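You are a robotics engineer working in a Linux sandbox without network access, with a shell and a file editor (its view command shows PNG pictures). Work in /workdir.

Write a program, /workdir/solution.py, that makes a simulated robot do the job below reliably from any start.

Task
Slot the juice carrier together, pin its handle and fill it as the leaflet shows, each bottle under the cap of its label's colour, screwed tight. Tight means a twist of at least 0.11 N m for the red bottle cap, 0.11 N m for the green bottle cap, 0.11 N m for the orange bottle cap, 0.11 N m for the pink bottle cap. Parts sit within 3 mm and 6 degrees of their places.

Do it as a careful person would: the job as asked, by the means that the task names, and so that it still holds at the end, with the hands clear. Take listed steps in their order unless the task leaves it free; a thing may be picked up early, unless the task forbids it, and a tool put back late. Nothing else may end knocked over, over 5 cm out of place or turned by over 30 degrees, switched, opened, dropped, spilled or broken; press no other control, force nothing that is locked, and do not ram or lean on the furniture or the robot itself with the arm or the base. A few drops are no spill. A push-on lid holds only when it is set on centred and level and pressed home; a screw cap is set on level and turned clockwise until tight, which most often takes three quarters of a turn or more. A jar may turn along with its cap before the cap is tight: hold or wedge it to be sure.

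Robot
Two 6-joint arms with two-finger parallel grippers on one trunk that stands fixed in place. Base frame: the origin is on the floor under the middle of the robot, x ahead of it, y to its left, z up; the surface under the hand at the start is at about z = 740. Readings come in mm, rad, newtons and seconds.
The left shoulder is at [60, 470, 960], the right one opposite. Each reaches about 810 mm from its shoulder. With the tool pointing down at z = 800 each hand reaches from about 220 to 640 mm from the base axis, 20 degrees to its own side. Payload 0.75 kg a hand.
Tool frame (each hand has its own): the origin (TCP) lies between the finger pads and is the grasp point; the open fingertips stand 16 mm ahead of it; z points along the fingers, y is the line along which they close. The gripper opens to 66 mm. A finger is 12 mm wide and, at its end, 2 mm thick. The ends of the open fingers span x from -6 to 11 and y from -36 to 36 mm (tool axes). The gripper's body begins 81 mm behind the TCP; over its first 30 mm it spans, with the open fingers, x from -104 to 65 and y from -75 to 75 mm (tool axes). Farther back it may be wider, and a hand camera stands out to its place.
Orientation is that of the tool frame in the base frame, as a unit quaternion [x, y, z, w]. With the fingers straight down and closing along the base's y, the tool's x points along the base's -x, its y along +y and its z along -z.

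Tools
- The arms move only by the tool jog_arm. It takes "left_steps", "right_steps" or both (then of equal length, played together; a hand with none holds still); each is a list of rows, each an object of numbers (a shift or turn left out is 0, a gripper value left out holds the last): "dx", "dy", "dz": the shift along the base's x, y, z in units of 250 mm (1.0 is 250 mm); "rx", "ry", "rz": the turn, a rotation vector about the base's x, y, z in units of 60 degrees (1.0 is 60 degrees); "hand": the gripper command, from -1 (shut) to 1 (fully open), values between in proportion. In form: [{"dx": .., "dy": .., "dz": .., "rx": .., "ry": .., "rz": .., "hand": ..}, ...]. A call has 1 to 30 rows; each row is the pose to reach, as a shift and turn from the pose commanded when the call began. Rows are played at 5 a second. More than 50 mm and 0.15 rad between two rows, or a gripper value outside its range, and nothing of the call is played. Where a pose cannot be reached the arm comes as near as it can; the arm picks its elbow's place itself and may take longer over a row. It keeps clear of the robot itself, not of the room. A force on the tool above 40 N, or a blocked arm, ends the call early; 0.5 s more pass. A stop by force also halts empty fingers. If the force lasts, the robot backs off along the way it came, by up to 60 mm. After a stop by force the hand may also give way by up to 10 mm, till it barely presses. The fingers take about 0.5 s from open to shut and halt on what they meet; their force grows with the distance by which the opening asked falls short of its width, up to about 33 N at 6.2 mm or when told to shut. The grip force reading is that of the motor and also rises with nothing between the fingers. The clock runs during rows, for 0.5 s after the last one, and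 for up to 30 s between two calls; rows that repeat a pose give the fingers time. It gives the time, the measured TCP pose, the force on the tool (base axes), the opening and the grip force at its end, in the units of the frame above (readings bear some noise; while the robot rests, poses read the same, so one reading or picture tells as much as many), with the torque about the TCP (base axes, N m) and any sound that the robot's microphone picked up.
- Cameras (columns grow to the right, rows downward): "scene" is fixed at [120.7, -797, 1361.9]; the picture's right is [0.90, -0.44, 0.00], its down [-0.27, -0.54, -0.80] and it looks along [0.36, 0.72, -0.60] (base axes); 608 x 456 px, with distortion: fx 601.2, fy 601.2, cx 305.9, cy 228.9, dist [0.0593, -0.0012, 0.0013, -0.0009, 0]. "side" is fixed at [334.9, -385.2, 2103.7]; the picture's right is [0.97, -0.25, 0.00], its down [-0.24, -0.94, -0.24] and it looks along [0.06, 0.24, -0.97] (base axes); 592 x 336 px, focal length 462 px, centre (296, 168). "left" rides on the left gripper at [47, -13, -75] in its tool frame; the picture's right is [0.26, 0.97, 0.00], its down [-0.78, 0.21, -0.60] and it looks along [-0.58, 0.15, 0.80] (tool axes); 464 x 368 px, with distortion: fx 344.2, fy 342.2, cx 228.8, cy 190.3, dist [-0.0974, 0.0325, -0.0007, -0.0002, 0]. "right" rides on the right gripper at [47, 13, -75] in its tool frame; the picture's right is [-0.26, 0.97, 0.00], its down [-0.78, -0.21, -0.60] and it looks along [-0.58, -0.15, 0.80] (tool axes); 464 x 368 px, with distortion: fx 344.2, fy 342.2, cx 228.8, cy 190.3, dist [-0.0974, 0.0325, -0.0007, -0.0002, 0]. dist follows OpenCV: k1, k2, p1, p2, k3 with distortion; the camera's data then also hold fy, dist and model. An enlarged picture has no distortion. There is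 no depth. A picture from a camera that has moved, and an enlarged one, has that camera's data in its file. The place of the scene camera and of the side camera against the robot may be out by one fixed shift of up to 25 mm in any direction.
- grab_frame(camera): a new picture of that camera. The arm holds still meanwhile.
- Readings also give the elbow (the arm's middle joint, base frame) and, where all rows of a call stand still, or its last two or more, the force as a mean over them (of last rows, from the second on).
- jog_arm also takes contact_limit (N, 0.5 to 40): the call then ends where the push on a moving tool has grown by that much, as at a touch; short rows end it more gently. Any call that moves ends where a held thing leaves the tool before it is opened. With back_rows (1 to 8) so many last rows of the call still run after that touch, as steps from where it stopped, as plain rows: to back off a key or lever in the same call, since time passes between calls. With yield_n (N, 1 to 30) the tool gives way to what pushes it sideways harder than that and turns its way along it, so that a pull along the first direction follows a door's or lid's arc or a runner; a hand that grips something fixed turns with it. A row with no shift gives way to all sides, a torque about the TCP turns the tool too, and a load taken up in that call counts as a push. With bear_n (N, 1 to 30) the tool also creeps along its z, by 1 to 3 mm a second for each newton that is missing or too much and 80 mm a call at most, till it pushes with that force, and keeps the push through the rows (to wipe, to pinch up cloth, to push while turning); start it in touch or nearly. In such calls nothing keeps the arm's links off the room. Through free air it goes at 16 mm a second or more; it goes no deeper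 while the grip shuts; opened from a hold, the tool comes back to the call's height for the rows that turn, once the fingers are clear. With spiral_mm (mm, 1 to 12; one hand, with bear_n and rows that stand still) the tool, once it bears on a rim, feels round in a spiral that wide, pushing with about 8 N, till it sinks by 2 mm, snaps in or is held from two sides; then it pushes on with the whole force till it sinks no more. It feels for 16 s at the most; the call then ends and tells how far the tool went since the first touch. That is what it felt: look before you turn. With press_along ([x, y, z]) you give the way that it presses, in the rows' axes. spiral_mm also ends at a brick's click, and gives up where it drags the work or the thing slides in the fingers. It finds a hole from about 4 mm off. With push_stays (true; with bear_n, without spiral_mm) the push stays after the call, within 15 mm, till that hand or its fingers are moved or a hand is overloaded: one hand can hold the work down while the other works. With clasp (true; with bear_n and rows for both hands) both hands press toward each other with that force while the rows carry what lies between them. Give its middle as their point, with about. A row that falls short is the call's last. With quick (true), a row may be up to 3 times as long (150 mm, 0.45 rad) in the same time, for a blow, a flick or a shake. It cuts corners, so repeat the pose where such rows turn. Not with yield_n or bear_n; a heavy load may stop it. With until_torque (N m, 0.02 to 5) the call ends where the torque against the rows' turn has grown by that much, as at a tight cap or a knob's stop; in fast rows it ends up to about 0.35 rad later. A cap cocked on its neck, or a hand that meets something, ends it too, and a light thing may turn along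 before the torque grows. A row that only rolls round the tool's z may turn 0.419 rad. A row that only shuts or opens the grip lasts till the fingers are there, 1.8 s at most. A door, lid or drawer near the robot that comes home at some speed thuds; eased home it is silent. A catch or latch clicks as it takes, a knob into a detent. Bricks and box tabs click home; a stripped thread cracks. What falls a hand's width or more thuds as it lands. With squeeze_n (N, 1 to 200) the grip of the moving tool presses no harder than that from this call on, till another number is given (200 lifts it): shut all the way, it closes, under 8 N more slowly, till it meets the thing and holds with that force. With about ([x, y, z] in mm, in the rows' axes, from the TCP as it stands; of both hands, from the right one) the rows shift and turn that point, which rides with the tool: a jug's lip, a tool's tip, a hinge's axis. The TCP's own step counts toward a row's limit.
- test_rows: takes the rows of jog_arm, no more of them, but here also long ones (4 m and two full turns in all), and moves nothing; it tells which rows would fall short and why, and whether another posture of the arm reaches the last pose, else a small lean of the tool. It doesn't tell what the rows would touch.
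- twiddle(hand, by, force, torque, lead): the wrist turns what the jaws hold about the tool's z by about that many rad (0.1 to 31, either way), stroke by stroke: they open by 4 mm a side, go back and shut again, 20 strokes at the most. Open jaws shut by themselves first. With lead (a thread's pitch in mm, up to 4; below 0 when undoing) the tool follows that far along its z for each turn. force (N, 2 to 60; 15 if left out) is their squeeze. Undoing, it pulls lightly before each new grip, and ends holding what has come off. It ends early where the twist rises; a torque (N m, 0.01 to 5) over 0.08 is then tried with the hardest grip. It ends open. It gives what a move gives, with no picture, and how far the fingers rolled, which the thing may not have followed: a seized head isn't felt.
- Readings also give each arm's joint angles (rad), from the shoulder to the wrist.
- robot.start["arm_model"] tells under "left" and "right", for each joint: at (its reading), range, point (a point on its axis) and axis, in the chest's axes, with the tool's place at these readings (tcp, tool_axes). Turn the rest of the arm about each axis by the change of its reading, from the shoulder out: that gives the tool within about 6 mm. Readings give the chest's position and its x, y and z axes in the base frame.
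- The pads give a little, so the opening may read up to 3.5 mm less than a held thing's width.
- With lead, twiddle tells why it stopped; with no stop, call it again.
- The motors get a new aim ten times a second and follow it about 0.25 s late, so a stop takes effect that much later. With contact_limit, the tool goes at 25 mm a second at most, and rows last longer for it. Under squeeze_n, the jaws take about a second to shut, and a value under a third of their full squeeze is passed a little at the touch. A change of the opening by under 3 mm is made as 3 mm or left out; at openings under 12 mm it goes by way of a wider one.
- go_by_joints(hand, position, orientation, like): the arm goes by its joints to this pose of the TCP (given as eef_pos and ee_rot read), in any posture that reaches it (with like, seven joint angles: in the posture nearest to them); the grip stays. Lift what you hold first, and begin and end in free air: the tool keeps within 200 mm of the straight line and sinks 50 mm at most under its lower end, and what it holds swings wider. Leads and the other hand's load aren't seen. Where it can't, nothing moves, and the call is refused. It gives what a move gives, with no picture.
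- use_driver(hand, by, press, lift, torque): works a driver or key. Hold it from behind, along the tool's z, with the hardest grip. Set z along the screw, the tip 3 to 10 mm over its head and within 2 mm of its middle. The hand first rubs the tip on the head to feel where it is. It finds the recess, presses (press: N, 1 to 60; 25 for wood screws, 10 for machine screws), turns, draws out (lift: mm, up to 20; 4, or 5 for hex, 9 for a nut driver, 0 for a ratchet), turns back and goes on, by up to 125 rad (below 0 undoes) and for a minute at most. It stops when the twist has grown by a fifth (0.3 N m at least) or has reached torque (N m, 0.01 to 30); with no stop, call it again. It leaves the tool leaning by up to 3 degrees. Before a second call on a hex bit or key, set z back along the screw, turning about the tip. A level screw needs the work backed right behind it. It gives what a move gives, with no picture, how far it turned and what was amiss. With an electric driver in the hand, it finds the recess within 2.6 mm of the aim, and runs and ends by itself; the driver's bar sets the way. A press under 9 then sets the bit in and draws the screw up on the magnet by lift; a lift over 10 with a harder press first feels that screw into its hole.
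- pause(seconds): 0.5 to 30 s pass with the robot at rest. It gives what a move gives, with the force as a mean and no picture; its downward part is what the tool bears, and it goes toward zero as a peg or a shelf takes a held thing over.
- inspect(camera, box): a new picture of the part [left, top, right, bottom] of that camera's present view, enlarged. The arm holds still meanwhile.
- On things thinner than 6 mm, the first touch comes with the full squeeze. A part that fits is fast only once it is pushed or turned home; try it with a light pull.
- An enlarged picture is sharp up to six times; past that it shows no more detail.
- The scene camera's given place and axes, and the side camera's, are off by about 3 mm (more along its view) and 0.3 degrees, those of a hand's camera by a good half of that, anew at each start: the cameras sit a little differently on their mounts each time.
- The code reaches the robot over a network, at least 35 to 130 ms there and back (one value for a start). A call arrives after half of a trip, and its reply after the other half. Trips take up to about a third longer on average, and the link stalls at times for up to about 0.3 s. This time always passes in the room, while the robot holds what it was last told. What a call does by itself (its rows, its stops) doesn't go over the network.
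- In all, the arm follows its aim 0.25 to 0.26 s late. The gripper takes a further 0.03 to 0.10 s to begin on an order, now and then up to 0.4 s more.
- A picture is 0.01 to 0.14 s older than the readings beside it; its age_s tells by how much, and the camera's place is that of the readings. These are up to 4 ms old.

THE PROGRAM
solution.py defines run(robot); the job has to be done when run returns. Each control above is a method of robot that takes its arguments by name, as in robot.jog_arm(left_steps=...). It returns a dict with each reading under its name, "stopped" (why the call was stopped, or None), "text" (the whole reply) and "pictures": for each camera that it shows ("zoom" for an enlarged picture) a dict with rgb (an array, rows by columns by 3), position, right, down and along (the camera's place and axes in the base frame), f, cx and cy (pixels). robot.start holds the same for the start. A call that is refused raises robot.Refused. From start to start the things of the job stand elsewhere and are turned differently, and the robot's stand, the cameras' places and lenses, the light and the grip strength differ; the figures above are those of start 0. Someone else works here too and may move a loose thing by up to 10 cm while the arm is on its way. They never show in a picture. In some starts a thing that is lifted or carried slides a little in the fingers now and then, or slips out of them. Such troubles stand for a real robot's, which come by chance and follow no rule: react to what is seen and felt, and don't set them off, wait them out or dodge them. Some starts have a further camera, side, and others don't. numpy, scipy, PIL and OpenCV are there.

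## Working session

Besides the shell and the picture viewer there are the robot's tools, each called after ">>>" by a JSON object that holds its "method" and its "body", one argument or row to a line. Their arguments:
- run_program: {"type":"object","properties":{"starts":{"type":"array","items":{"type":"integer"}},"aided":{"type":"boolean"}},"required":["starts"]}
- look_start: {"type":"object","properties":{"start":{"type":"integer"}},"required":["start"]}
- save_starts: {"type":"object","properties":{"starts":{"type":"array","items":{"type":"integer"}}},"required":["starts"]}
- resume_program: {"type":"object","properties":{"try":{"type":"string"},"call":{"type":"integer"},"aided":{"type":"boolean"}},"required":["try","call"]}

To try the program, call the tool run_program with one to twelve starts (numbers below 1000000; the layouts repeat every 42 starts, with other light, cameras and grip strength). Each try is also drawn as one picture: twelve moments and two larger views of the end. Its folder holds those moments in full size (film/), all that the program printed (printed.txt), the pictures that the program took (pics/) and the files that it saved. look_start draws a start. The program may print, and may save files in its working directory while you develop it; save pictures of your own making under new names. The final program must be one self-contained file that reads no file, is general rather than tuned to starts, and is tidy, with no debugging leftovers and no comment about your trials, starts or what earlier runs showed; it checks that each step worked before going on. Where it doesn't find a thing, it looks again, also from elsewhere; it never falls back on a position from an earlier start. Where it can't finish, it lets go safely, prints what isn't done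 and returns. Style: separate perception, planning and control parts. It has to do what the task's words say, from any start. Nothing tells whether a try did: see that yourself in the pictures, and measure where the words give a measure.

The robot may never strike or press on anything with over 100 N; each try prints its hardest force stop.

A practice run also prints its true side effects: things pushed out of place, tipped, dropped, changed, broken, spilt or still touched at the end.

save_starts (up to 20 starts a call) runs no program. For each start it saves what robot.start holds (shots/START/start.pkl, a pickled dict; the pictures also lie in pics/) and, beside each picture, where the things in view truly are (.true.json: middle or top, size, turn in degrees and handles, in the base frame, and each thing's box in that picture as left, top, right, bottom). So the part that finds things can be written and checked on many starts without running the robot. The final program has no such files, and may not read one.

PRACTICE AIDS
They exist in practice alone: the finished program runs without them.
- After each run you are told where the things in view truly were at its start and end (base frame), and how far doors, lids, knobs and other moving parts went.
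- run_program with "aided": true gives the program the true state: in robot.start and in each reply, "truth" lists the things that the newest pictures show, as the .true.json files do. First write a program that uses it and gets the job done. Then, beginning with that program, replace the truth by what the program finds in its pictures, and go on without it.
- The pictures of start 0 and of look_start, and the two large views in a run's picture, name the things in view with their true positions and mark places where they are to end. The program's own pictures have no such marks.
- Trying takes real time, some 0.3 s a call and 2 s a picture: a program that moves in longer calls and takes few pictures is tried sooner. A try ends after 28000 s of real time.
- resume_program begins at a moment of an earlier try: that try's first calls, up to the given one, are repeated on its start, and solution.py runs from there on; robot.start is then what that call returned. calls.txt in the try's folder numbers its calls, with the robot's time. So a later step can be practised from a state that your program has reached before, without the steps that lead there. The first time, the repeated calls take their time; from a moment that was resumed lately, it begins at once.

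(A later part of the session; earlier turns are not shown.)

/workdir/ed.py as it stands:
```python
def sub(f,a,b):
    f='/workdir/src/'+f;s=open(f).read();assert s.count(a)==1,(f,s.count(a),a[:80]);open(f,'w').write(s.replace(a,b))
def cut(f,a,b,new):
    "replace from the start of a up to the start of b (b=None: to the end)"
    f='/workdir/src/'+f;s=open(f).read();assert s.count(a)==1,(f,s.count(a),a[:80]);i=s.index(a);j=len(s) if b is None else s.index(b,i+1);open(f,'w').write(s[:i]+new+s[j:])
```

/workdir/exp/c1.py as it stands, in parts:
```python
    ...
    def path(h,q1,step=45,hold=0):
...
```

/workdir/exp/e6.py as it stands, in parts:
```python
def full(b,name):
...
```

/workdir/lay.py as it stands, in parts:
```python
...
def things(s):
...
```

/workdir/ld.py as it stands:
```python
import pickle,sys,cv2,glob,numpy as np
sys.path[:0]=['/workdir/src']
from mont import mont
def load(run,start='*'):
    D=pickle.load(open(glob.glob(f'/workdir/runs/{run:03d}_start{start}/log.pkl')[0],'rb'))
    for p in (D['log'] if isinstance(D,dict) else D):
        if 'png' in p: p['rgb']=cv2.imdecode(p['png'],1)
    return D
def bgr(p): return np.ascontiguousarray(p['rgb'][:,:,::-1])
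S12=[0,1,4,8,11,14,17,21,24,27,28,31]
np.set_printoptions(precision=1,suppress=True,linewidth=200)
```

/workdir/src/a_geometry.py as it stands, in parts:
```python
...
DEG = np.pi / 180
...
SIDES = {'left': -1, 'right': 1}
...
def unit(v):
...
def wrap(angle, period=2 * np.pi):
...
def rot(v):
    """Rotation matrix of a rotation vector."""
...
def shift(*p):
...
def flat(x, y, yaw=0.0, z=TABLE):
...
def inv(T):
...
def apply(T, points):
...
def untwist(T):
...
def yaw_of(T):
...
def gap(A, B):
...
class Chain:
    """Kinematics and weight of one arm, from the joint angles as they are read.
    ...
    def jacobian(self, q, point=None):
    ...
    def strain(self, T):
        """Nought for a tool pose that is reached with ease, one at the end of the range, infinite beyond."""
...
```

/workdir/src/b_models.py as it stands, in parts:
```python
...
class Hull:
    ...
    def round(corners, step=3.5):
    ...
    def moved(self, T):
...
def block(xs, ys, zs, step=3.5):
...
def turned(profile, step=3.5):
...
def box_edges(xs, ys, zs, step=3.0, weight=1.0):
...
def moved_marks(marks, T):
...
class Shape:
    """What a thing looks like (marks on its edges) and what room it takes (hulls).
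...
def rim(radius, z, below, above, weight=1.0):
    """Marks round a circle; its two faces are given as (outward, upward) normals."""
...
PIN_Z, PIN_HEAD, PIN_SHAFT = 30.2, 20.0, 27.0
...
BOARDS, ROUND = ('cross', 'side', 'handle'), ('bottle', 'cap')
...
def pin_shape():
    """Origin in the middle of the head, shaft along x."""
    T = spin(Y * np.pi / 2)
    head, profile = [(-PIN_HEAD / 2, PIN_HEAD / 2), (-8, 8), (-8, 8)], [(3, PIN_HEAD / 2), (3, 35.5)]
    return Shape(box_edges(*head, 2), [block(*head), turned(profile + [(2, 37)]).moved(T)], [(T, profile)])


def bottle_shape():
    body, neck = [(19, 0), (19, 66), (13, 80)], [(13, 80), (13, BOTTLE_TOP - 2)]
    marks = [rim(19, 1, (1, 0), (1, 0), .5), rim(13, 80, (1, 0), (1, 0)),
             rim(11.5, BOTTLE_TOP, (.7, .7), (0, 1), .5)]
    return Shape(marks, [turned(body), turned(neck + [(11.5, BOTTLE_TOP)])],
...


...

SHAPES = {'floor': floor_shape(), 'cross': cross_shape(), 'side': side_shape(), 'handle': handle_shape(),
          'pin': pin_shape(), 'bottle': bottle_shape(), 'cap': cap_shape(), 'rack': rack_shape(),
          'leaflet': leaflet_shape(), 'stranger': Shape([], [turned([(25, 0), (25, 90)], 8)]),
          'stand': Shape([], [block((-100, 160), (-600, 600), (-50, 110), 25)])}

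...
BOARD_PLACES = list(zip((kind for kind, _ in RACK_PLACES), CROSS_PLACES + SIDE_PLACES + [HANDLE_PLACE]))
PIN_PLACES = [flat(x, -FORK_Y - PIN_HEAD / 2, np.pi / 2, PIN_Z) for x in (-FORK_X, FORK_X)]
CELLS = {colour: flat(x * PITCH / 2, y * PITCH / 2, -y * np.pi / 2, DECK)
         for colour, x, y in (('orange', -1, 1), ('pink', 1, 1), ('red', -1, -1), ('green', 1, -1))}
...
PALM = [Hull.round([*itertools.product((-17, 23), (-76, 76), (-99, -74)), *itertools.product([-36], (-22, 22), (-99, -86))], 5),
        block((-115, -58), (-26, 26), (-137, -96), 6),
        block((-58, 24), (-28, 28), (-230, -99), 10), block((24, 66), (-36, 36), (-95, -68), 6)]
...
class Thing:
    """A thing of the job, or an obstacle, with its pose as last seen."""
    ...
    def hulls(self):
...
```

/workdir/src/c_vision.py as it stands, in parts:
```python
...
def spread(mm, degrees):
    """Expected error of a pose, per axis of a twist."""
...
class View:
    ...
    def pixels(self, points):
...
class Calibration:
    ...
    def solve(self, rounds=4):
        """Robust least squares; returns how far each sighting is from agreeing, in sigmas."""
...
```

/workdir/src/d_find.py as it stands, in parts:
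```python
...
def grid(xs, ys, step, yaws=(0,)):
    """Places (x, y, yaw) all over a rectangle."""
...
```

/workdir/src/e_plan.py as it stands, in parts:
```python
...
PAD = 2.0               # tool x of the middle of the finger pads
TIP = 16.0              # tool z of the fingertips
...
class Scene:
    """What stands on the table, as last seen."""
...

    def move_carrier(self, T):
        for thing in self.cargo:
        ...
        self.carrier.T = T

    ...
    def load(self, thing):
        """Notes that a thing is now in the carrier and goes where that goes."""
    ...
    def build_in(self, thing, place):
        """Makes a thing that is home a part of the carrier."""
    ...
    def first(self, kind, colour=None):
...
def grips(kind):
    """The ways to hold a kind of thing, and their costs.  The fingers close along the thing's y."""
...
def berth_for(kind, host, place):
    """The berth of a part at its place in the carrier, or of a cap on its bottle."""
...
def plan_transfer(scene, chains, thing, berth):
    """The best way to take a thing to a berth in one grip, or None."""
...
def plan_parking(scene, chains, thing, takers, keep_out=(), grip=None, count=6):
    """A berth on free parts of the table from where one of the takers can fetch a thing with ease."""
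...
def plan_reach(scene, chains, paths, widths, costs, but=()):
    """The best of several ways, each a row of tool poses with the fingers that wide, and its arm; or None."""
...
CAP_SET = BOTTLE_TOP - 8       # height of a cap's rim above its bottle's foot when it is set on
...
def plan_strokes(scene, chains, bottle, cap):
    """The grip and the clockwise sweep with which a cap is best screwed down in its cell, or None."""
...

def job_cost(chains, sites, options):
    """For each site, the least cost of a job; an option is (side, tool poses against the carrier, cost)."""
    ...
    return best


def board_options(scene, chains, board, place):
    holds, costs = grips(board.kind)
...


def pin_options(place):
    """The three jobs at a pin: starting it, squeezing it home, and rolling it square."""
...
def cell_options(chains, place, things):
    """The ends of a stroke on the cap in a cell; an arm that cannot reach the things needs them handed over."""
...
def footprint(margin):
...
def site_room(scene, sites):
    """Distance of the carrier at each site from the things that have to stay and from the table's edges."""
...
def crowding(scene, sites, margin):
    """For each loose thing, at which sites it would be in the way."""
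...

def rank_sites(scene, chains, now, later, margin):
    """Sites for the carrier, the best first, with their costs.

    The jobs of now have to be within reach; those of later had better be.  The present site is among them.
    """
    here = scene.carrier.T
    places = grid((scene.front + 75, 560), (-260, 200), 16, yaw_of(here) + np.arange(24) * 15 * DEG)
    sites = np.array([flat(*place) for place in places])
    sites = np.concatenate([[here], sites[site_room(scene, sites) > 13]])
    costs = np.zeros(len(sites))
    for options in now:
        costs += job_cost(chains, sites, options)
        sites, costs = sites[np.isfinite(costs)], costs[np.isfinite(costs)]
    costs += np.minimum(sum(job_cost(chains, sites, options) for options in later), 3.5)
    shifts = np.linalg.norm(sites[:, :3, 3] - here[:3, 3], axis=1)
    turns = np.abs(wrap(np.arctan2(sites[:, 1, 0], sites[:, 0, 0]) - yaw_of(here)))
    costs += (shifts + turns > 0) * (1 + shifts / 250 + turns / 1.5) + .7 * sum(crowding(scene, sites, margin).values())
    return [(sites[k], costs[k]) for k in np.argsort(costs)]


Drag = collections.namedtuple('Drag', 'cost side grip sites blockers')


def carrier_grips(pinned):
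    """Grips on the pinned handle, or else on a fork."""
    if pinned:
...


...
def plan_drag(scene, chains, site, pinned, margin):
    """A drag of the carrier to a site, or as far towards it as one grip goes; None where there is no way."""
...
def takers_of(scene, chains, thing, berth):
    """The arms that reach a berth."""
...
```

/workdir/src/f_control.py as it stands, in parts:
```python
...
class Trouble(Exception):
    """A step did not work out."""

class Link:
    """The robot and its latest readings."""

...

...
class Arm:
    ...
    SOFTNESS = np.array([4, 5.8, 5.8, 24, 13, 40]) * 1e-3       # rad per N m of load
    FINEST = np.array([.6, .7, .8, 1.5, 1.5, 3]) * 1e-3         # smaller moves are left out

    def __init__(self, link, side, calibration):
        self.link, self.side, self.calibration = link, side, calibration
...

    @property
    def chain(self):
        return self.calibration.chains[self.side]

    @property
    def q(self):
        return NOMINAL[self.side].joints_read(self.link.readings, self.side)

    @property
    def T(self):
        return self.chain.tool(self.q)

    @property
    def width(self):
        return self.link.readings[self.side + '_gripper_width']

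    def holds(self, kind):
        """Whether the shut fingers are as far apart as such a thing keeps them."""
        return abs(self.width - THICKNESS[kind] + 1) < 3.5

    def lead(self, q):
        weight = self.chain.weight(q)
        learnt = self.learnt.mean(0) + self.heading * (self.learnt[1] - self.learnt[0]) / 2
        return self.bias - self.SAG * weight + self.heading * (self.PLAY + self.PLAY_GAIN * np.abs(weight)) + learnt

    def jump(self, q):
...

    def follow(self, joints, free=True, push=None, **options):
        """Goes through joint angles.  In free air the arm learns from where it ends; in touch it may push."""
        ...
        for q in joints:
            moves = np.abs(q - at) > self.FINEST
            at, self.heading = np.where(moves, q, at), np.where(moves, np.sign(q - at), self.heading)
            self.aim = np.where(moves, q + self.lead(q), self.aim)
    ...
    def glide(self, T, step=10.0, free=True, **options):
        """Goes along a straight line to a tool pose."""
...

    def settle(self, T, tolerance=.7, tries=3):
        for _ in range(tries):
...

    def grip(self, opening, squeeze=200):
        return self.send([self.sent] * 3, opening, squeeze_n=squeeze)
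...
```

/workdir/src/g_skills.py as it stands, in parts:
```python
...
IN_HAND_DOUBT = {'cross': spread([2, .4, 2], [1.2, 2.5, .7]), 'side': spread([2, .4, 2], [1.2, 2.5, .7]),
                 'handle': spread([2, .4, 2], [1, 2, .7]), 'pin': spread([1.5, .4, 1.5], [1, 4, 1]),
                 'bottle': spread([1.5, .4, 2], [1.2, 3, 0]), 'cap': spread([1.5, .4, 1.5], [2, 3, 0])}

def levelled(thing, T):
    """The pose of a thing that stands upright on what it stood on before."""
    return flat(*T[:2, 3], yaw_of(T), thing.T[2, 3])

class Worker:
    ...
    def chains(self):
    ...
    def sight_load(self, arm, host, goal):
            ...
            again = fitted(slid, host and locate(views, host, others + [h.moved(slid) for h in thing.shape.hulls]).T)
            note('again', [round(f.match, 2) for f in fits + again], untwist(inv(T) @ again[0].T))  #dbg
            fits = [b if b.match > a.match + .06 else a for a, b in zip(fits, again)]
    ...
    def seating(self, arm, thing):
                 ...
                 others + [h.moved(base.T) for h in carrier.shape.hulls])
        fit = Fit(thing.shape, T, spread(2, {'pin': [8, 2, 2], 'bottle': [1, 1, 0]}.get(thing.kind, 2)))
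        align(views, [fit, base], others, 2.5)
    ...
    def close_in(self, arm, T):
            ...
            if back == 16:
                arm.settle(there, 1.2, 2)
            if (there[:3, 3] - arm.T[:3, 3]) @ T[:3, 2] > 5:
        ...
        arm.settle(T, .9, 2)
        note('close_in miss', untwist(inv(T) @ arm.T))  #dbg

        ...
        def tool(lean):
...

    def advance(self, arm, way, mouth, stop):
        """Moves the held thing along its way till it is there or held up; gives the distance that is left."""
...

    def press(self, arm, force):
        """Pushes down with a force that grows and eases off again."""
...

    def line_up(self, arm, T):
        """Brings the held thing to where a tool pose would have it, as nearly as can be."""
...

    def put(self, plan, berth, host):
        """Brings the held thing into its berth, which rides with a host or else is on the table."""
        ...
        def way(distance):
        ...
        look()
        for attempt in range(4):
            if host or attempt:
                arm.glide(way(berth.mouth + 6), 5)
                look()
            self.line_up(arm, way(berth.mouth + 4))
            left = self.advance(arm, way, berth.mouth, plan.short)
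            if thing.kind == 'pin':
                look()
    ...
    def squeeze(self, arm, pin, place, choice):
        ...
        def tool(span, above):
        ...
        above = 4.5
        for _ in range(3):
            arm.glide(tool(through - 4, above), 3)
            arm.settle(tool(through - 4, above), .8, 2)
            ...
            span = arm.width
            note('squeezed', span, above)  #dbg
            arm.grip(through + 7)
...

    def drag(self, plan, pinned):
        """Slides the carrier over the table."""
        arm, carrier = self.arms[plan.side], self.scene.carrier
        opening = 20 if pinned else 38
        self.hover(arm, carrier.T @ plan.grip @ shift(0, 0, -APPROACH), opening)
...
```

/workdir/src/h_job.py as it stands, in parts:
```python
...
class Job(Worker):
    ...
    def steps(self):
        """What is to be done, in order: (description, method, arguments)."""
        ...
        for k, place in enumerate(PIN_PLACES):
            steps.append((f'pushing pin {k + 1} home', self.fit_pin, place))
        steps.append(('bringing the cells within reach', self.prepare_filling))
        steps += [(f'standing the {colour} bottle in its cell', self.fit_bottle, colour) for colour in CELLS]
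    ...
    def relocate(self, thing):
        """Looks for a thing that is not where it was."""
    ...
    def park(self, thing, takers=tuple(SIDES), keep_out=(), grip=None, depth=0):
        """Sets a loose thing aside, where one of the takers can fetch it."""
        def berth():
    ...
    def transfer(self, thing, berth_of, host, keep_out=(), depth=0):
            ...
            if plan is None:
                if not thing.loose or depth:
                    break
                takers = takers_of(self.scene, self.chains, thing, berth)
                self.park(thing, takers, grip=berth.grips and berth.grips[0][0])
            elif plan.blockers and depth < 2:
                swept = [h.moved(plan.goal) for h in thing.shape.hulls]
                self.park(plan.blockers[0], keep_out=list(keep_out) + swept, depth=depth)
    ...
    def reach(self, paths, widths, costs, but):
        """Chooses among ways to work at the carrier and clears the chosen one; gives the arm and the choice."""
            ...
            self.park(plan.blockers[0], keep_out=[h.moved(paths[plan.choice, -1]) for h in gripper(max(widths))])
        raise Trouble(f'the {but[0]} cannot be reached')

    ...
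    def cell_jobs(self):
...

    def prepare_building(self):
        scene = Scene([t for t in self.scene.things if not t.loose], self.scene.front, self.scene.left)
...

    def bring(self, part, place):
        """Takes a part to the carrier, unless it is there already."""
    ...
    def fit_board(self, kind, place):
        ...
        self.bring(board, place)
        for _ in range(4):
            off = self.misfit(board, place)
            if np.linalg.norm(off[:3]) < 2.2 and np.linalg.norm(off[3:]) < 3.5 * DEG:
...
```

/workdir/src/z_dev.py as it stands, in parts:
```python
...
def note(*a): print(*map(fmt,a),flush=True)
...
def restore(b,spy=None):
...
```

View /workdir/v/a.png

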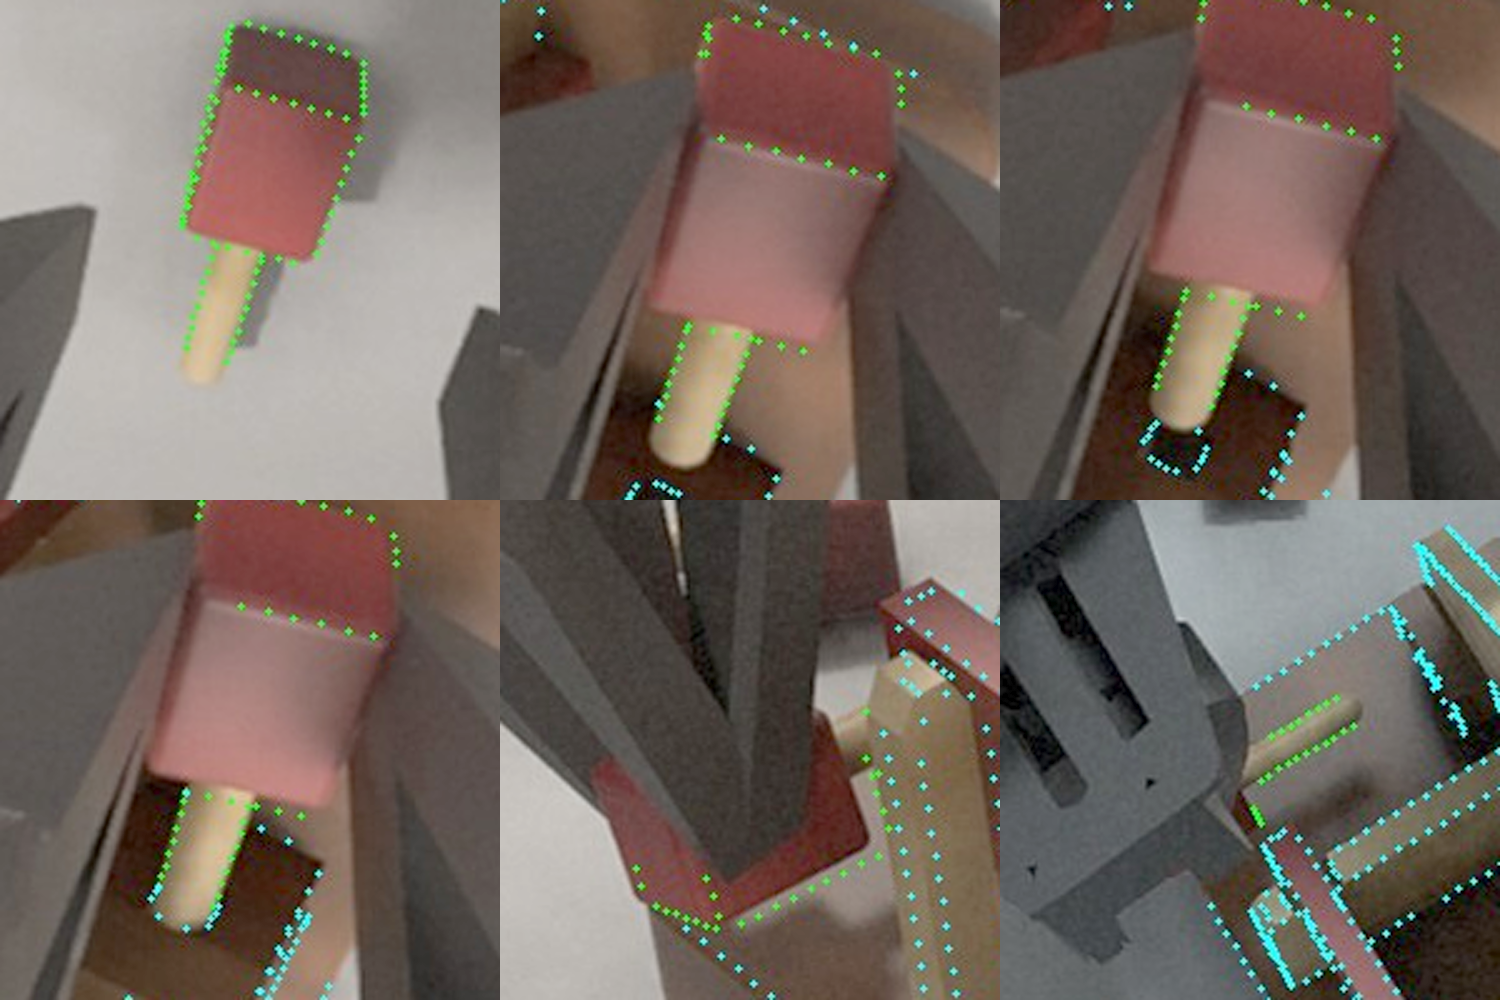

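```bash
cd /workdir; cat > /tmp/a.py <<'E'
import sys;sys.path[:0]=['/workdir']
from dbg import *
from z_dev import *
ims=[]
for s in (11,21):
    job=restore(open(f'/workdir/runs/016_start{s}/ck99.bin','rb').read())[0];sc=job.scene
    for v in job.eyes.wide.values():
        im=cv2.resize(np.ascontiguousarray(v.rgb[:,:,::-1]),None,fx=1.25,fy=1.25);im=(255*(im/255)**.6).astype(np.uint8)
        for z,c in ((740,(0,255,0)),(850,(0,0,255))):
            for u in v.pixels(np.array([[x,y,z] for x in (60,160) for y in range(-600,601,50)],float)): cv2.circle(im,tuple((u*1.25).astype(int).tolist()),2,c,-1)
        ims.append(np.pad(im,((0,570),(0,760),(0,0)))[:570,:760])
while len(ims)<4: ims.append(ims[0]*0)
cv2.imwrite('/workdir/v/a.png',np.vstack([np.hstack(ims[:2]),np.hstack(ims[2:4])]))
E
python /tmp/a.py
```

```text
(no output)
```

View /workdir/v/a.png

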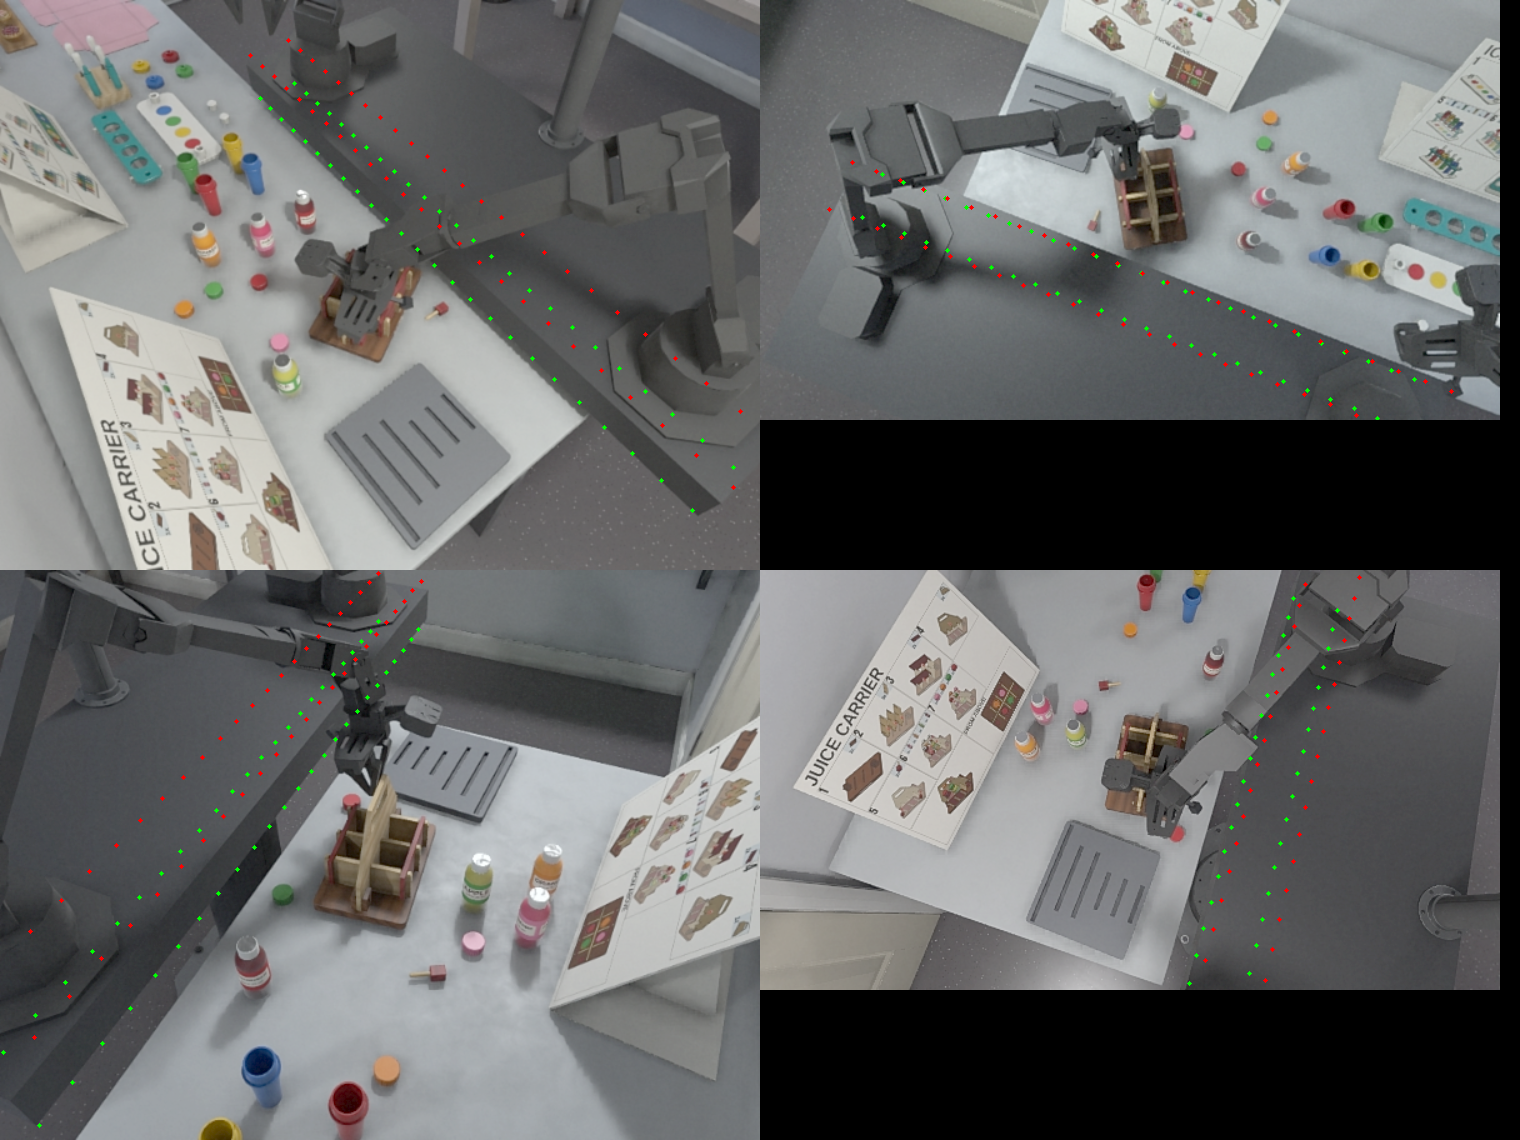

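```bash
cd /workdir; cat > /tmp/e1.py <<'E'
import sys;sys.path[:0]=['/workdir']
from ed import *
# ---- models
sub('b_models.py',"""'stand': Shape([], [block((-100, 160), (-600, 600), (-50, 110), 25)])}""","""'stand': stand_shape()}""")
sub('b_models.py',"SHAPES = {",'''def stand_shape():
    """The robot's own plate and the feet of its arms."""
    feet = [turned([(95, 0), (95, 200)], 25).moved(shift(60, y, 0)) for y in (-470, 470)]
    return Shape([], [block((-100, 163), (-600, 600), (-50, 62), 25)] + feet)


SHAPES = {''')
cut('b_models.py','    head, profile = [(-PIN_HEAD','def bottle_shape','''    half, tip = np.array([PIN_HEAD / 2, 8, 8]), PIN_HEAD / 2 + PIN_SHAFT
    profile = [(3, PIN_HEAD / 2), (3, tip - 1.5)]
    marks = box_edges(*[(-h, h) for h in half - .4], 2) + [moved_marks(rim(2.6, tip - .5, (1, 0), (0, 1)), T)]
    return Shape(marks, [block(*[(-h, h) for h in half - .4]), turned(profile + [(2, tip)]).moved(T)], [(T, profile)])


''')
# ---- control
sub('f_control.py',"""    FINEST = np.array([.6, .7, .8, 1.5, 1.5, 3]) * 1e-3         # smaller moves are left out
""","""    FINEST = np.array([.6, .7, .8, 1.5, 1.5, 3]) * 1e-3         # smaller moves are left out
    TRIFLE = np.array([2, 4, 4, 0, 0, 0]) * 1e-3                # smaller moves back are left to other joints
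""")
sub('f_control.py',"""    def follow(self, joints, free=True, push=None, **options):""","""    @property
    def focus(self):
        \"\"\"The point that matters most, against the tool: the fingertips, or the leading end of what they hold.\"\"\"
        if not self.held:
            return shift(PAD, 0, TIP - 6)
        return self.in_hand @ shift((PIN_HEAD / 2 + PIN_SHAFT) * (self.held.kind == 'pin'), 0, 0)

    def miss(self, T):
        \"\"\"How far the focus is from where a tool pose would have it.\"\"\"
        return (self.T @ self.focus - T @ self.focus)[:3, 3]

    def sparing(self, at, q):
        \"\"\"Joint angles that do for q without turning a heavy joint back by a trifle, which it does badly.\"\"\"
        change, frozen = q - at, np.zeros(6, bool)
        for _ in range(3):
            stuck = (change * self.heading < 0) & (np.abs(change) < self.TRIFLE)
            if not stuck.any():
                break
            frozen |= stuck
            J = self.chain.jacobian(q, (self.chain.tool(q) @ self.focus)[:3, 3]) * np.repeat([1, 70], 3)[:, None]
            change = np.zeros(6)
            change[~frozen] = np.linalg.lstsq(J[:, ~frozen], J @ (q - at), rcond=None)[0]
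        return at + change

    def follow(self, joints, free=True, push=None, exact=False, **options):""")
sub('f_control.py',"""            moves = np.abs(q - at) > self.FINEST
""","""            q = q if exact else self.sparing(at, q)
            moves = np.abs(q - at) > self.FINEST
""")
cut('f_control.py','    def settle(','    def grip(','''    def settle(self, T, tolerance=.7, tries=3, across=None):
        """Corrects the pose till the focus is within a tolerance, or only across a direction."""
        for _ in range(tries):
            miss = self.miss(T) if across is None else np.cross(self.miss(T), across)
            if np.linalg.norm(miss) < tolerance and np.linalg.norm(untwist(inv(T) @ self.T)[3:]) < .9 * DEG:
                break
            self.glide(T)

''')
# ---- skills
sub('g_skills.py',"arm.settle(there, 1.2, 2)","arm.settle(there, 1.0, 2, T[:3, 2])")
sub('g_skills.py',"note('close_in miss', untwist(inv(T) @ arm.T))  #dbg","note('close_in miss', arm.miss(T) @ T[:3, :3])  #dbg")
sub('g_skills.py',"'pin': spread([1.5, .4, 1.5], [1, 4, 1])","'pin': spread([1.5, .4, 1.2], [1, 1.5, 1])")
cut('g_skills.py','    def advance(','    def press(','''    def advance(self, arm, way, mouth, stop, circle=0.0):
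        """Moves the held thing along its way till it is there or held up; gives the distance that is left.

        It may go in circles through the mouth, so as to find it.
        """
        outward = unit(way(1)[:3, 3] - way(0)[:3, 3])

        def left():
            return arm.miss(way(0)) @ outward

        distance = left()
        while distance > stop and left() - distance < 4:
            if circle and distance < mouth + 2.5:
                side = unit(np.cross(outward, Z if abs(outward[2]) < .7 else X))
                turns = [circle * min(1, k / 3, (22 - k) / 3) * rot(outward * k * .9) @ side for k in range(1, 23)]
                tools = [shift(off) @ way(d) for off, d in zip(turns, np.linspace(mouth, mouth - 5, len(turns)))]
                arm.follow(arm.chain.solve(np.array(tools)), False, exact=True)
                distance, circle = mouth - 5, 0
            else:
                distance = max(distance - (3 if distance > mouth - 6 else 5), stop)
                arm.glide(way(distance), 2, free=distance > mouth + 1.5)
            if distance > mouth - 6 or distance <= stop or left() - distance > 2: note('   adv', distance, left(), arm.miss(way(left())))  #dbg
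        return left()

''')
cut('g_skills.py','    def line_up(','    def put(','')
sub('g_skills.py',"""            self.line_up(arm, way(berth.mouth + 4))
            left = self.advance(arm, way, berth.mouth, plan.short)
""","""            arm.glide(way(berth.mouth + 4), 4)
            arm.settle(way(berth.mouth + 4), .7, 3, unit(way(1)[:3, 3] - way(0)[:3, 3]))
            circle = min(attempt + (thing.kind == 'pin'), 2) * 1.3 if host else 0
            left = self.advance(arm, way, berth.mouth, plan.short, circle)
""")
sub('g_skills.py',"for attempt in range(4):\n            if host or attempt:","for attempt in range(5):\n            if host or attempt:")
sub('g_skills.py',"""spread(2, {'pin': [8, 2, 2], 'bottle': [1, 1, 0]}.get(thing.kind, 2)))""","""SEAT_DOUBT.get(thing.kind, spread(2, 2)))""")
sub('g_skills.py',"""

def levelled(""","""SEAT_DOUBT = {'pin': spread([2, .3, .3], [8, 1, .7]), 'bottle': spread([2, 2, .7], [1, 1, 0])}


def levelled(""")
sub('g_skills.py',"note('squeezed', span, above)  #dbg","note('squeezed', span, above, arm.miss(tool(through - 4, above)))  #dbg")
sub('g_skills.py',"""        for _ in range(3):
            arm.glide(tool(through - 4, above), 3)""","""        for _ in range(4):
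            arm.glide(tool(through - 4, above), 3)""")
sub('g_skills.py',"def drag(self, plan, pinned):","def drag(self, plan, by_handle):")
sub('g_skills.py',"opening = 20 if pinned else 38","opening = 20 if by_handle else 38")
s=open('/workdir/src/g_skills.py').read().replace("note('again', [round(f.match, 2) for f in fits + again],","note('again', *[f.match for f in fits + again],");open('/workdir/src/g_skills.py','w').write(s)
# ---- planning of sites
cut('e_plan.py','def job_cost(','def board_options(','''def job_cost(scene, chains, sites, options):
    """For each site, the least cost of a job; an option is (side, tool poses against the carrier, cost)."""
    best = np.full(len(sites), np.inf)
    corners = np.vstack([hull.corners for hull in PALM])
    walls = [thing.hulls()[0] for thing in scene.things if thing.kind in ('stand', 'leaflet')]
    for side, tools, cost in sorted(options, key=lambda option: option[2]):
        rows = np.flatnonzero(best > cost + .05)
        costs = cost + chains[side].strain(sites[rows, None] @ tools).max(1)
        rows, costs = rows[costs < best[rows]], costs[costs < best[rows]]
        points = np.vstack([apply(T, corners) for T in tools]) @ sites[rows, :3, :3].swapaxes(1, 2)
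        room = np.min([wall.distance(points + sites[rows, None, :3, 3]).min(1) for wall in walls], 0)
        best[rows] = np.minimum(best[rows], costs + np.where(room > 4, 2 * np.exp(-room / 8), np.inf))
    return best


''')
cut('e_plan.py','def rank_sites(','Drag = ','''def rank_sites(scene, chains, now, later, margin):
    """Sites for the carrier, the best first, with their costs; the present site is among them.

    The jobs of now have to be within reach.  Each group of later jobs had better be, or it costs another move.
    """
    here = scene.carrier.T
    places = grid((scene.front + 75, 560), (-260, 200), 16, yaw_of(here) + np.arange(24) * 15 * DEG)
    sites = np.array([flat(*place) for place in places])
    sites = np.concatenate([[here], sites[site_room(scene, sites) > 13]])
    costs = np.zeros(len(sites))
    for options in now:
        costs += job_cost(scene, chains, sites, options)
        sites, costs = sites[np.isfinite(costs)], costs[np.isfinite(costs)]
    for group in later:
        extra = np.minimum(sum(job_cost(scene, chains, sites, options) for options in group), 99)
        costs += np.minimum(extra - extra.min(initial=.6 * len(group)), 1.5)
    shifts = np.linalg.norm(sites[:, :3, 3] - here[:3, 3], axis=1)
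    turns = np.abs(wrap(np.arctan2(sites[:, 1, 0], sites[:, 0, 0]) - yaw_of(here)))
    costs += (shifts + turns > 1e-6) * (1.3 + shifts / 250 + turns / 1.5 + .7 * sum(crowding(scene, sites, margin).values()))
    return [(sites[k], costs[k]) for k in np.argsort(costs)]


''')
s=open('/workdir/src/e_plan.py').read().replace('Grips on the pinned handle','Grips on the handle').replace('pinned','by_handle');open('/workdir/src/e_plan.py','w').write(s)
cut('h_job.py','    def move_carrier(','    # ---','''    def move_carrier(self, now, later, by_handle=True, must=False):
        """Slides the carrier to where the coming steps are within reach, if that is worth it or must be."""
        scene, margin = self.scene, 25 if by_handle else 45

        def at(site, mm, degrees):
            return gap(site, scene.carrier.T) < mm and abs(yaw_of(inv(site) @ scene.carrier.T)) < degrees * DEG

        ranking = [entry for entry in rank_sites(scene, self.chains, now, later, margin)
                   if not (must and at(entry[0], 25, 10))]
        for site, cost in ranking[:12]:
            note('site', site[:2, 3], yaw_of(site) / DEG, cost, 'from', scene.carrier.T[:2, 3], yaw_of(scene.carrier.T) / DEG)  #dbg
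            for _ in range(10):
                within = all(np.isfinite(job_cost(scene, self.chains, scene.carrier.T[None], job)) for job in now)
                if at(site, 8, 5) and within:
                    return
                plan = None if at(site, 2, 1) else plan_drag(scene, self.chains, site, by_handle, margin)
                note('drag plan', plan and (plan.side, plan.cost, len(plan.sites), plan.blockers))  #dbg
                if plan is None:
                    break
                if plan.blockers:
                    swept = [hull.moved(T) for T in [*plan.sites[::3], site] for hull in footprint(12)]
                    self.park(plan.blockers[0], keep_out=swept)
                elif not self.drag(plan, by_handle):
                    self.relocate(scene.carrier)
        raise Trouble('the carrier cannot be brought within reach')

''')
cut('h_job.py','    def prepare_building(','    def bring(','''    def prepare_building(self, must=False):
        """Brings the floor to where the boards that are still in the rack can be slotted in."""
        scene = Scene([t for t in self.scene.things if not t.loose], self.scene.front, self.scene.left)
        boards, jobs = [thing for thing in scene.things if thing.kind in BOARDS], []
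        for board, (_, place) in zip(boards, BOARD_PLACES[-len(boards):]):
            jobs.append(board_options(scene, self.chains, board, place))
            scene.things.remove(board)
        self.move_carrier(jobs, [pin_options(place) for place in PIN_PLACES] + [self.cell_jobs()], False, must)

    def prepare_pin(self, place, must=False):
        later = [pin_options(PIN_PLACES[1])] * int(place[0, 3] < 0) + [self.cell_jobs()]
        self.move_carrier(pin_options(place), later, must=must)

    def prepare_filling(self, must=False):
        self.move_carrier(self.cell_jobs(), [], must=must)

''')
sub('h_job.py',"""            steps.append((f'pushing pin {k + 1} home', self.fit_pin, place))
""","""            steps.append((f'bringing the hole for pin {k + 1} within reach', self.prepare_pin, place))
            steps.append((f'pushing pin {k + 1} home', self.fit_pin, place))
""")
sub('h_job.py',"""                if not thing.loose or depth:
                    break
                takers = takers_of(self.scene, self.chains, thing, berth)
""","""                takers = takers_of(self.scene, self.chains, thing, berth)
                if not (takers and thing.loose) or depth:
                    raise OutOfReach(f'the place for the {thing} is out of reach')
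""")
sub('h_job.py',"""        raise Trouble(f'the {but[0]} cannot be reached')""","""        raise OutOfReach(f'the {but[0]} cannot be reached')""")
sub('f_control.py','''class Link:''','''class OutOfReach(Trouble):
    """A step cannot be done where the carrier stands."""


class Link:''')
E
python /tmp/e1.py; cat > t5.py <<'E'
from dbg import *
from e_plan import *
import time,copy
def world(s):
    W=pickle.load(open(f'old/world{s}.pkl','rb'));th=[Thing(k,T,c) for k,T,c in W['things']]+[Thing('stand',flat(0,0))]
    return Scene(th,*W['table']),{h:Chain(h,W['errors'][h]) for h in SIDES}
def desc(p):
    if p is None: return 'NONE'
    G=p.grip;return f"{p.side[0]}{p.cost:.1f}"+(f"{'B'*len(p.blockers)}" if hasattr(p,'short') else f"w{p.sweep/DEG:.0f}" if hasattr(p,'sweep') else f"n{len(p.sites)}{'B'*len(p.blockers)}")
def move(sc,ch,now,later,h):
    R=rank_sites(sc,ch,now,later,25 if h else 45)
    if not R: print('NOSITE',end=' ');return
    site,c=R[0]
    if gap(site,sc.carrier.T)+abs(yaw_of(inv(site)@sc.carrier.T))<1e-6: return
    d=plan_drag(sc,ch,site,h,25 if h else 45);print('=>[%d %d %d]'%(*site[:2,3],yaw_of(site)/DEG),desc(d),end=' ')
    for b in d.blockers if d else []:
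        be=plan_parking(sc,ch,b,list(SIDES),[h.moved(T) for T in list(d.sites[::3])+[site] for h in footprint(12)]);p=be and plan_transfer(sc,ch,b,be)
        if p: b.T=p.goal
        else: print('NOPARK',b,end=' ')
    sc.move_carrier(site)
def tr(sc,ch,b,be):
    p=plan_transfer(sc,ch,b,be)
    if p is None and b.loose:
        tk=takers_of(sc,ch,b,be);pk=tk and plan_parking(sc,ch,b,tk,(),be.grips and be.grips[0][0]);q=pk and plan_transfer(sc,ch,b,pk)
        print('('+desc(q or None)+')',end='')
        if q: b.T=q.goal;p=plan_transfer(sc,ch,b,be)
    print(desc(p),end=' ')
if __name__=='__main__':
  for s in (map(int,sys.argv[1:]) if sys.argv[1:] else S12):
    sc,ch=world(s);t0=time.time();B=[t for t in sc.things if t.kind in BOARDS];PL=[p for _,p in BOARD_PLACES]
    now=[];s2=copy.copy(sc);s2.things=[t for t in sc.things if not t.loose]
    for b,p in zip(B,PL): now.append(board_options(s2,ch,b,p));s2.things.remove(b)
    pins=[pin_options(p) for p in PIN_PLACES];cells=lambda:[cell_options(ch,p,[t for t in sc.things if t.colour==c]) for c,p in CELLS.items()]
    T=sc.carrier.T;print(s,'[%d %d %d]'%(*T[:2,3],yaw_of(T)/DEG),end=' ');move(sc,ch,now,pins+[cells()],False)
    for b,pl in zip(B,PL): tr(sc,ch,b,berth_for(b.kind,sc.carrier.T,pl));sc.load(b);sc.build_in(b,pl)
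    for k,(b,pl) in enumerate(zip([t for t in sc.things if t.kind=='pin'],PIN_PLACES)):
        print('|',end=' ');move(sc,ch,pins[k],pins[k+1:]+[cells()],True);tr(sc,ch,b,berth_for(b.kind,sc.carrier.T,pl));sc.load(b)
        for f in (squeeze_paths,square_paths):
            P,w,c=f(pl);r=plan_reach(sc,ch,sc.carrier.T@P,w,c,[b]);print(r and '<%s%.1f%s>'%(r.side[0],r.cost,'B'*len(r.blockers)),end=' ')
        sc.build_in(b,pl)
    print('\n    ',end='');move(sc,ch,cells(),[],True)
    for kind in ROUND:
        for c,pl in CELLS.items():
            b=sc.first(kind,c);pl=pl@shift(0,0,CAP_SET*(kind=='cap'));tr(sc,ch,b,berth_for(kind,sc.carrier.T,pl));b.T=sc.carrier.T@pl;b.loose=False
            if kind=='cap': print(desc(plan_strokes(sc,ch,sc.first('bottle',c),b)),end=' ')
    print('%.0fs'%(time.time()-t0))
E
(python t5.py 0 1 4 8 11 14 > /tmp/o1 2>&1 &  python t5.py 17 21 24 27 28 31 > /tmp/o2 2>&1; wait); cat /tmp/o1 /tmp/o2
```

```text
0 [425 -112 -86] =>[374 -100 -86] r0.5n7 l1.5 r2.2 r2.6 l2.5 l3.8 l1.2 | l1.8 <l1.0> <r2.1> | (l1.9)r5.0 <r4.9B> <r5.5B> 
    =>[374 -116 -116] r0.5n7 r1.0 r0.5 r0.5 r0.7 r1.5 r2.8w35 r1.4 r2.7w40 r1.6 r2.5w45 r1.5 r2.6w35 9s
1 [560 22 174] =>[374 28 174] l3.0n22BB l0.9 l0.7 l0.6 l2.4 l3.4 l1.1 | =>[390 -20 -140] r1.1n9 l2.0 <l1.6> <l2.2> | l1.4 <r1.3> <r2.1> 
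    =>[390 -132 -140] r3.0n14BBB r0.6 r0.5 r0.6 r1.2 r2.1 r2.4w45 r1.4 r2.7w40 r1.7 r2.5w45 r1.4 r2.7w35 9s
4 [536 85 -171] =>[395 76 -156] l2.0n19B l0.7 l0.7 l0.6 l2.2 l3.4 l0.5 | (l5.3)l1.1 <l1.4> <l2.1> | l1.8 <l0.9> <l2.1> 
    =>[395 -164 -141] r5.2n29BBBB r0.5 r1.7 r0.6 r0.5 r2.3 r2.4w45 (l1.4)r1.6 r2.6w40 r1.8 r2.5w45 r1.6 r2.6w35 11s
8 [477 -44 -86] =>[403 -36 168] r1.3n21 l2.3 l1.3 l0.8 l2.4 l3.9 l1.1 | =>[403 -100 -56] r2.1n25B (r4.3)r2.1 <l1.1> <r2.1> | r1.0 <r0.9> <r2.1> 
    =>[403 -164 -131] r0.8n15 r0.5 r0.5 r1.3 r0.6 (l2.4)r1.5 r2.6w45 r2.4 r2.6w40 r1.6 r2.5w45 l3.8 r2.6w35 8s
11 [370 48 -91] l0.7 l0.7 l0.8 l2.5 l3.3 l0.4 | l2.4 <l1.0> <l2.1> | (l2.1)r1.7 <r1.0> <r2.1> 
    =>[295 -84 -106] r1.9n16B r0.5 r0.5 r0.5 l1.2 r1.9 r2.6w45 r2.2 r2.7w40 r1.5 r2.4w45 r1.5 r2.7w35 9s
14 [573 -92 -116] =>[415 -36 -101] r2.9n19BB NOPARK pin l0.9 l1.4 l2.0 l2.4 l4.2 l1.7 | l1.4 <l1.0> <l2.2> | (NONE)NONE <r1.0> <r2.0> 
    =>[431 -180 -116] r2.4n17BB r0.7 r0.6 r0.8 r0.5 r2.1 r3.0w35 (l2.1)r1.7 r2.8w35 r1.4 r2.4w45 r1.4 r2.7w35 9s
17 [490 -137 -92] =>[349 -132 -92] r1.6n17B l1.8 r2.3 r2.8 l2.6 l4.5 l2.3 | r6.1B <l1.5> <l5.1B> | =>[397 -148 -47] r0.5n9 (r3.2)r1.0 <r0.9> <r2.1> 
    =>[413 -196 27] r0.7n15 r0.7 r1.3 r0.5 r0.5 r1.6 r2.4w45 r1.4 r2.7w40 r2.1 r2.3w45 r1.4 r2.7w40 8s
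21 [391 -102 -93] r1.6 r1.9 r1.9 l2.5 l4.5 l1.5 | (r1.2)r2.1 <l1.0> <l2.3> | =>[376 -116 -63] r0.5n7 (r3.8)r5.1B <r0.9> <r2.2> 
    =>[344 -132 -123] r0.7n13 r1.3 r0.8 r0.5 r0.6 r1.4 r2.5w50 r1.5 r2.6w35 r1.5 r2.4w45 r2.9 r2.6w40 10s
24 [415 -60 -162] =>[324 -84 -117] r0.8n13 l1.1 l1.3 l1.7 l2.7 l5.0 l1.2 | l1.5 <l1.0> <l2.1> | =>[356 -84 -42] r0.8n15 r1.9 <r0.9> <r2.1> 
    =>[324 -84 -117] r0.8n15 r0.5 r0.7 r0.6 r0.5 r1.6 r2.6w35 r1.4 r2.7w35 r2.2 r2.5w45 r2.4 r2.7w35 9s
27 [430 80 -95] l0.8 l0.8 l0.8 l2.3 l3.3 l0.5 | l1.4 <l0.9> <l2.1> | r1.3 <r1.1> <r2.4> 
    =>[391 -4 -170] l1.7n15 r0.8 r1.7 l3.1 l1.9 r1.7 r2.5w50 r1.4 r2.8w35 (r2.7)l2.1 l2.5w45 l1.9 l2.7w35 9s
28 [433 53 9] l0.9 l0.9 l0.9 l2.6 l3.3 l0.6 | (l2.9)r1.5 <l1.0> <r2.2> | =>[342 44 -50] l0.9n13 (NONE)NONE <r4.9B> <r2.1> 
    l1.5 (r6.2)l0.7 r0.6 r0.6 (r2.6)l1.8 l2.4w50 l1.6 l2.9w35 r1.5 r2.5w45 r1.5 r2.7w35 11s
31 [490 -96 -93] =>[355 -100 -93] r1.7n17B l1.2 r2.5 r2.8 l2.5 l3.8 l1.1 | (r5.7B)r1.8 <l1.0> <r2.1> | =>[387 -100 -63] r0.5n7 r5.1B <r0.9> <r2.1> 
    =>[403 -132 -138] r0.8n15 r0.6 r0.5 r0.6 r2.4 r1.6 r2.6w50 r1.7 r2.6w35 r2.4 r2.7w35 r1.4 r2.7w40 8s
```

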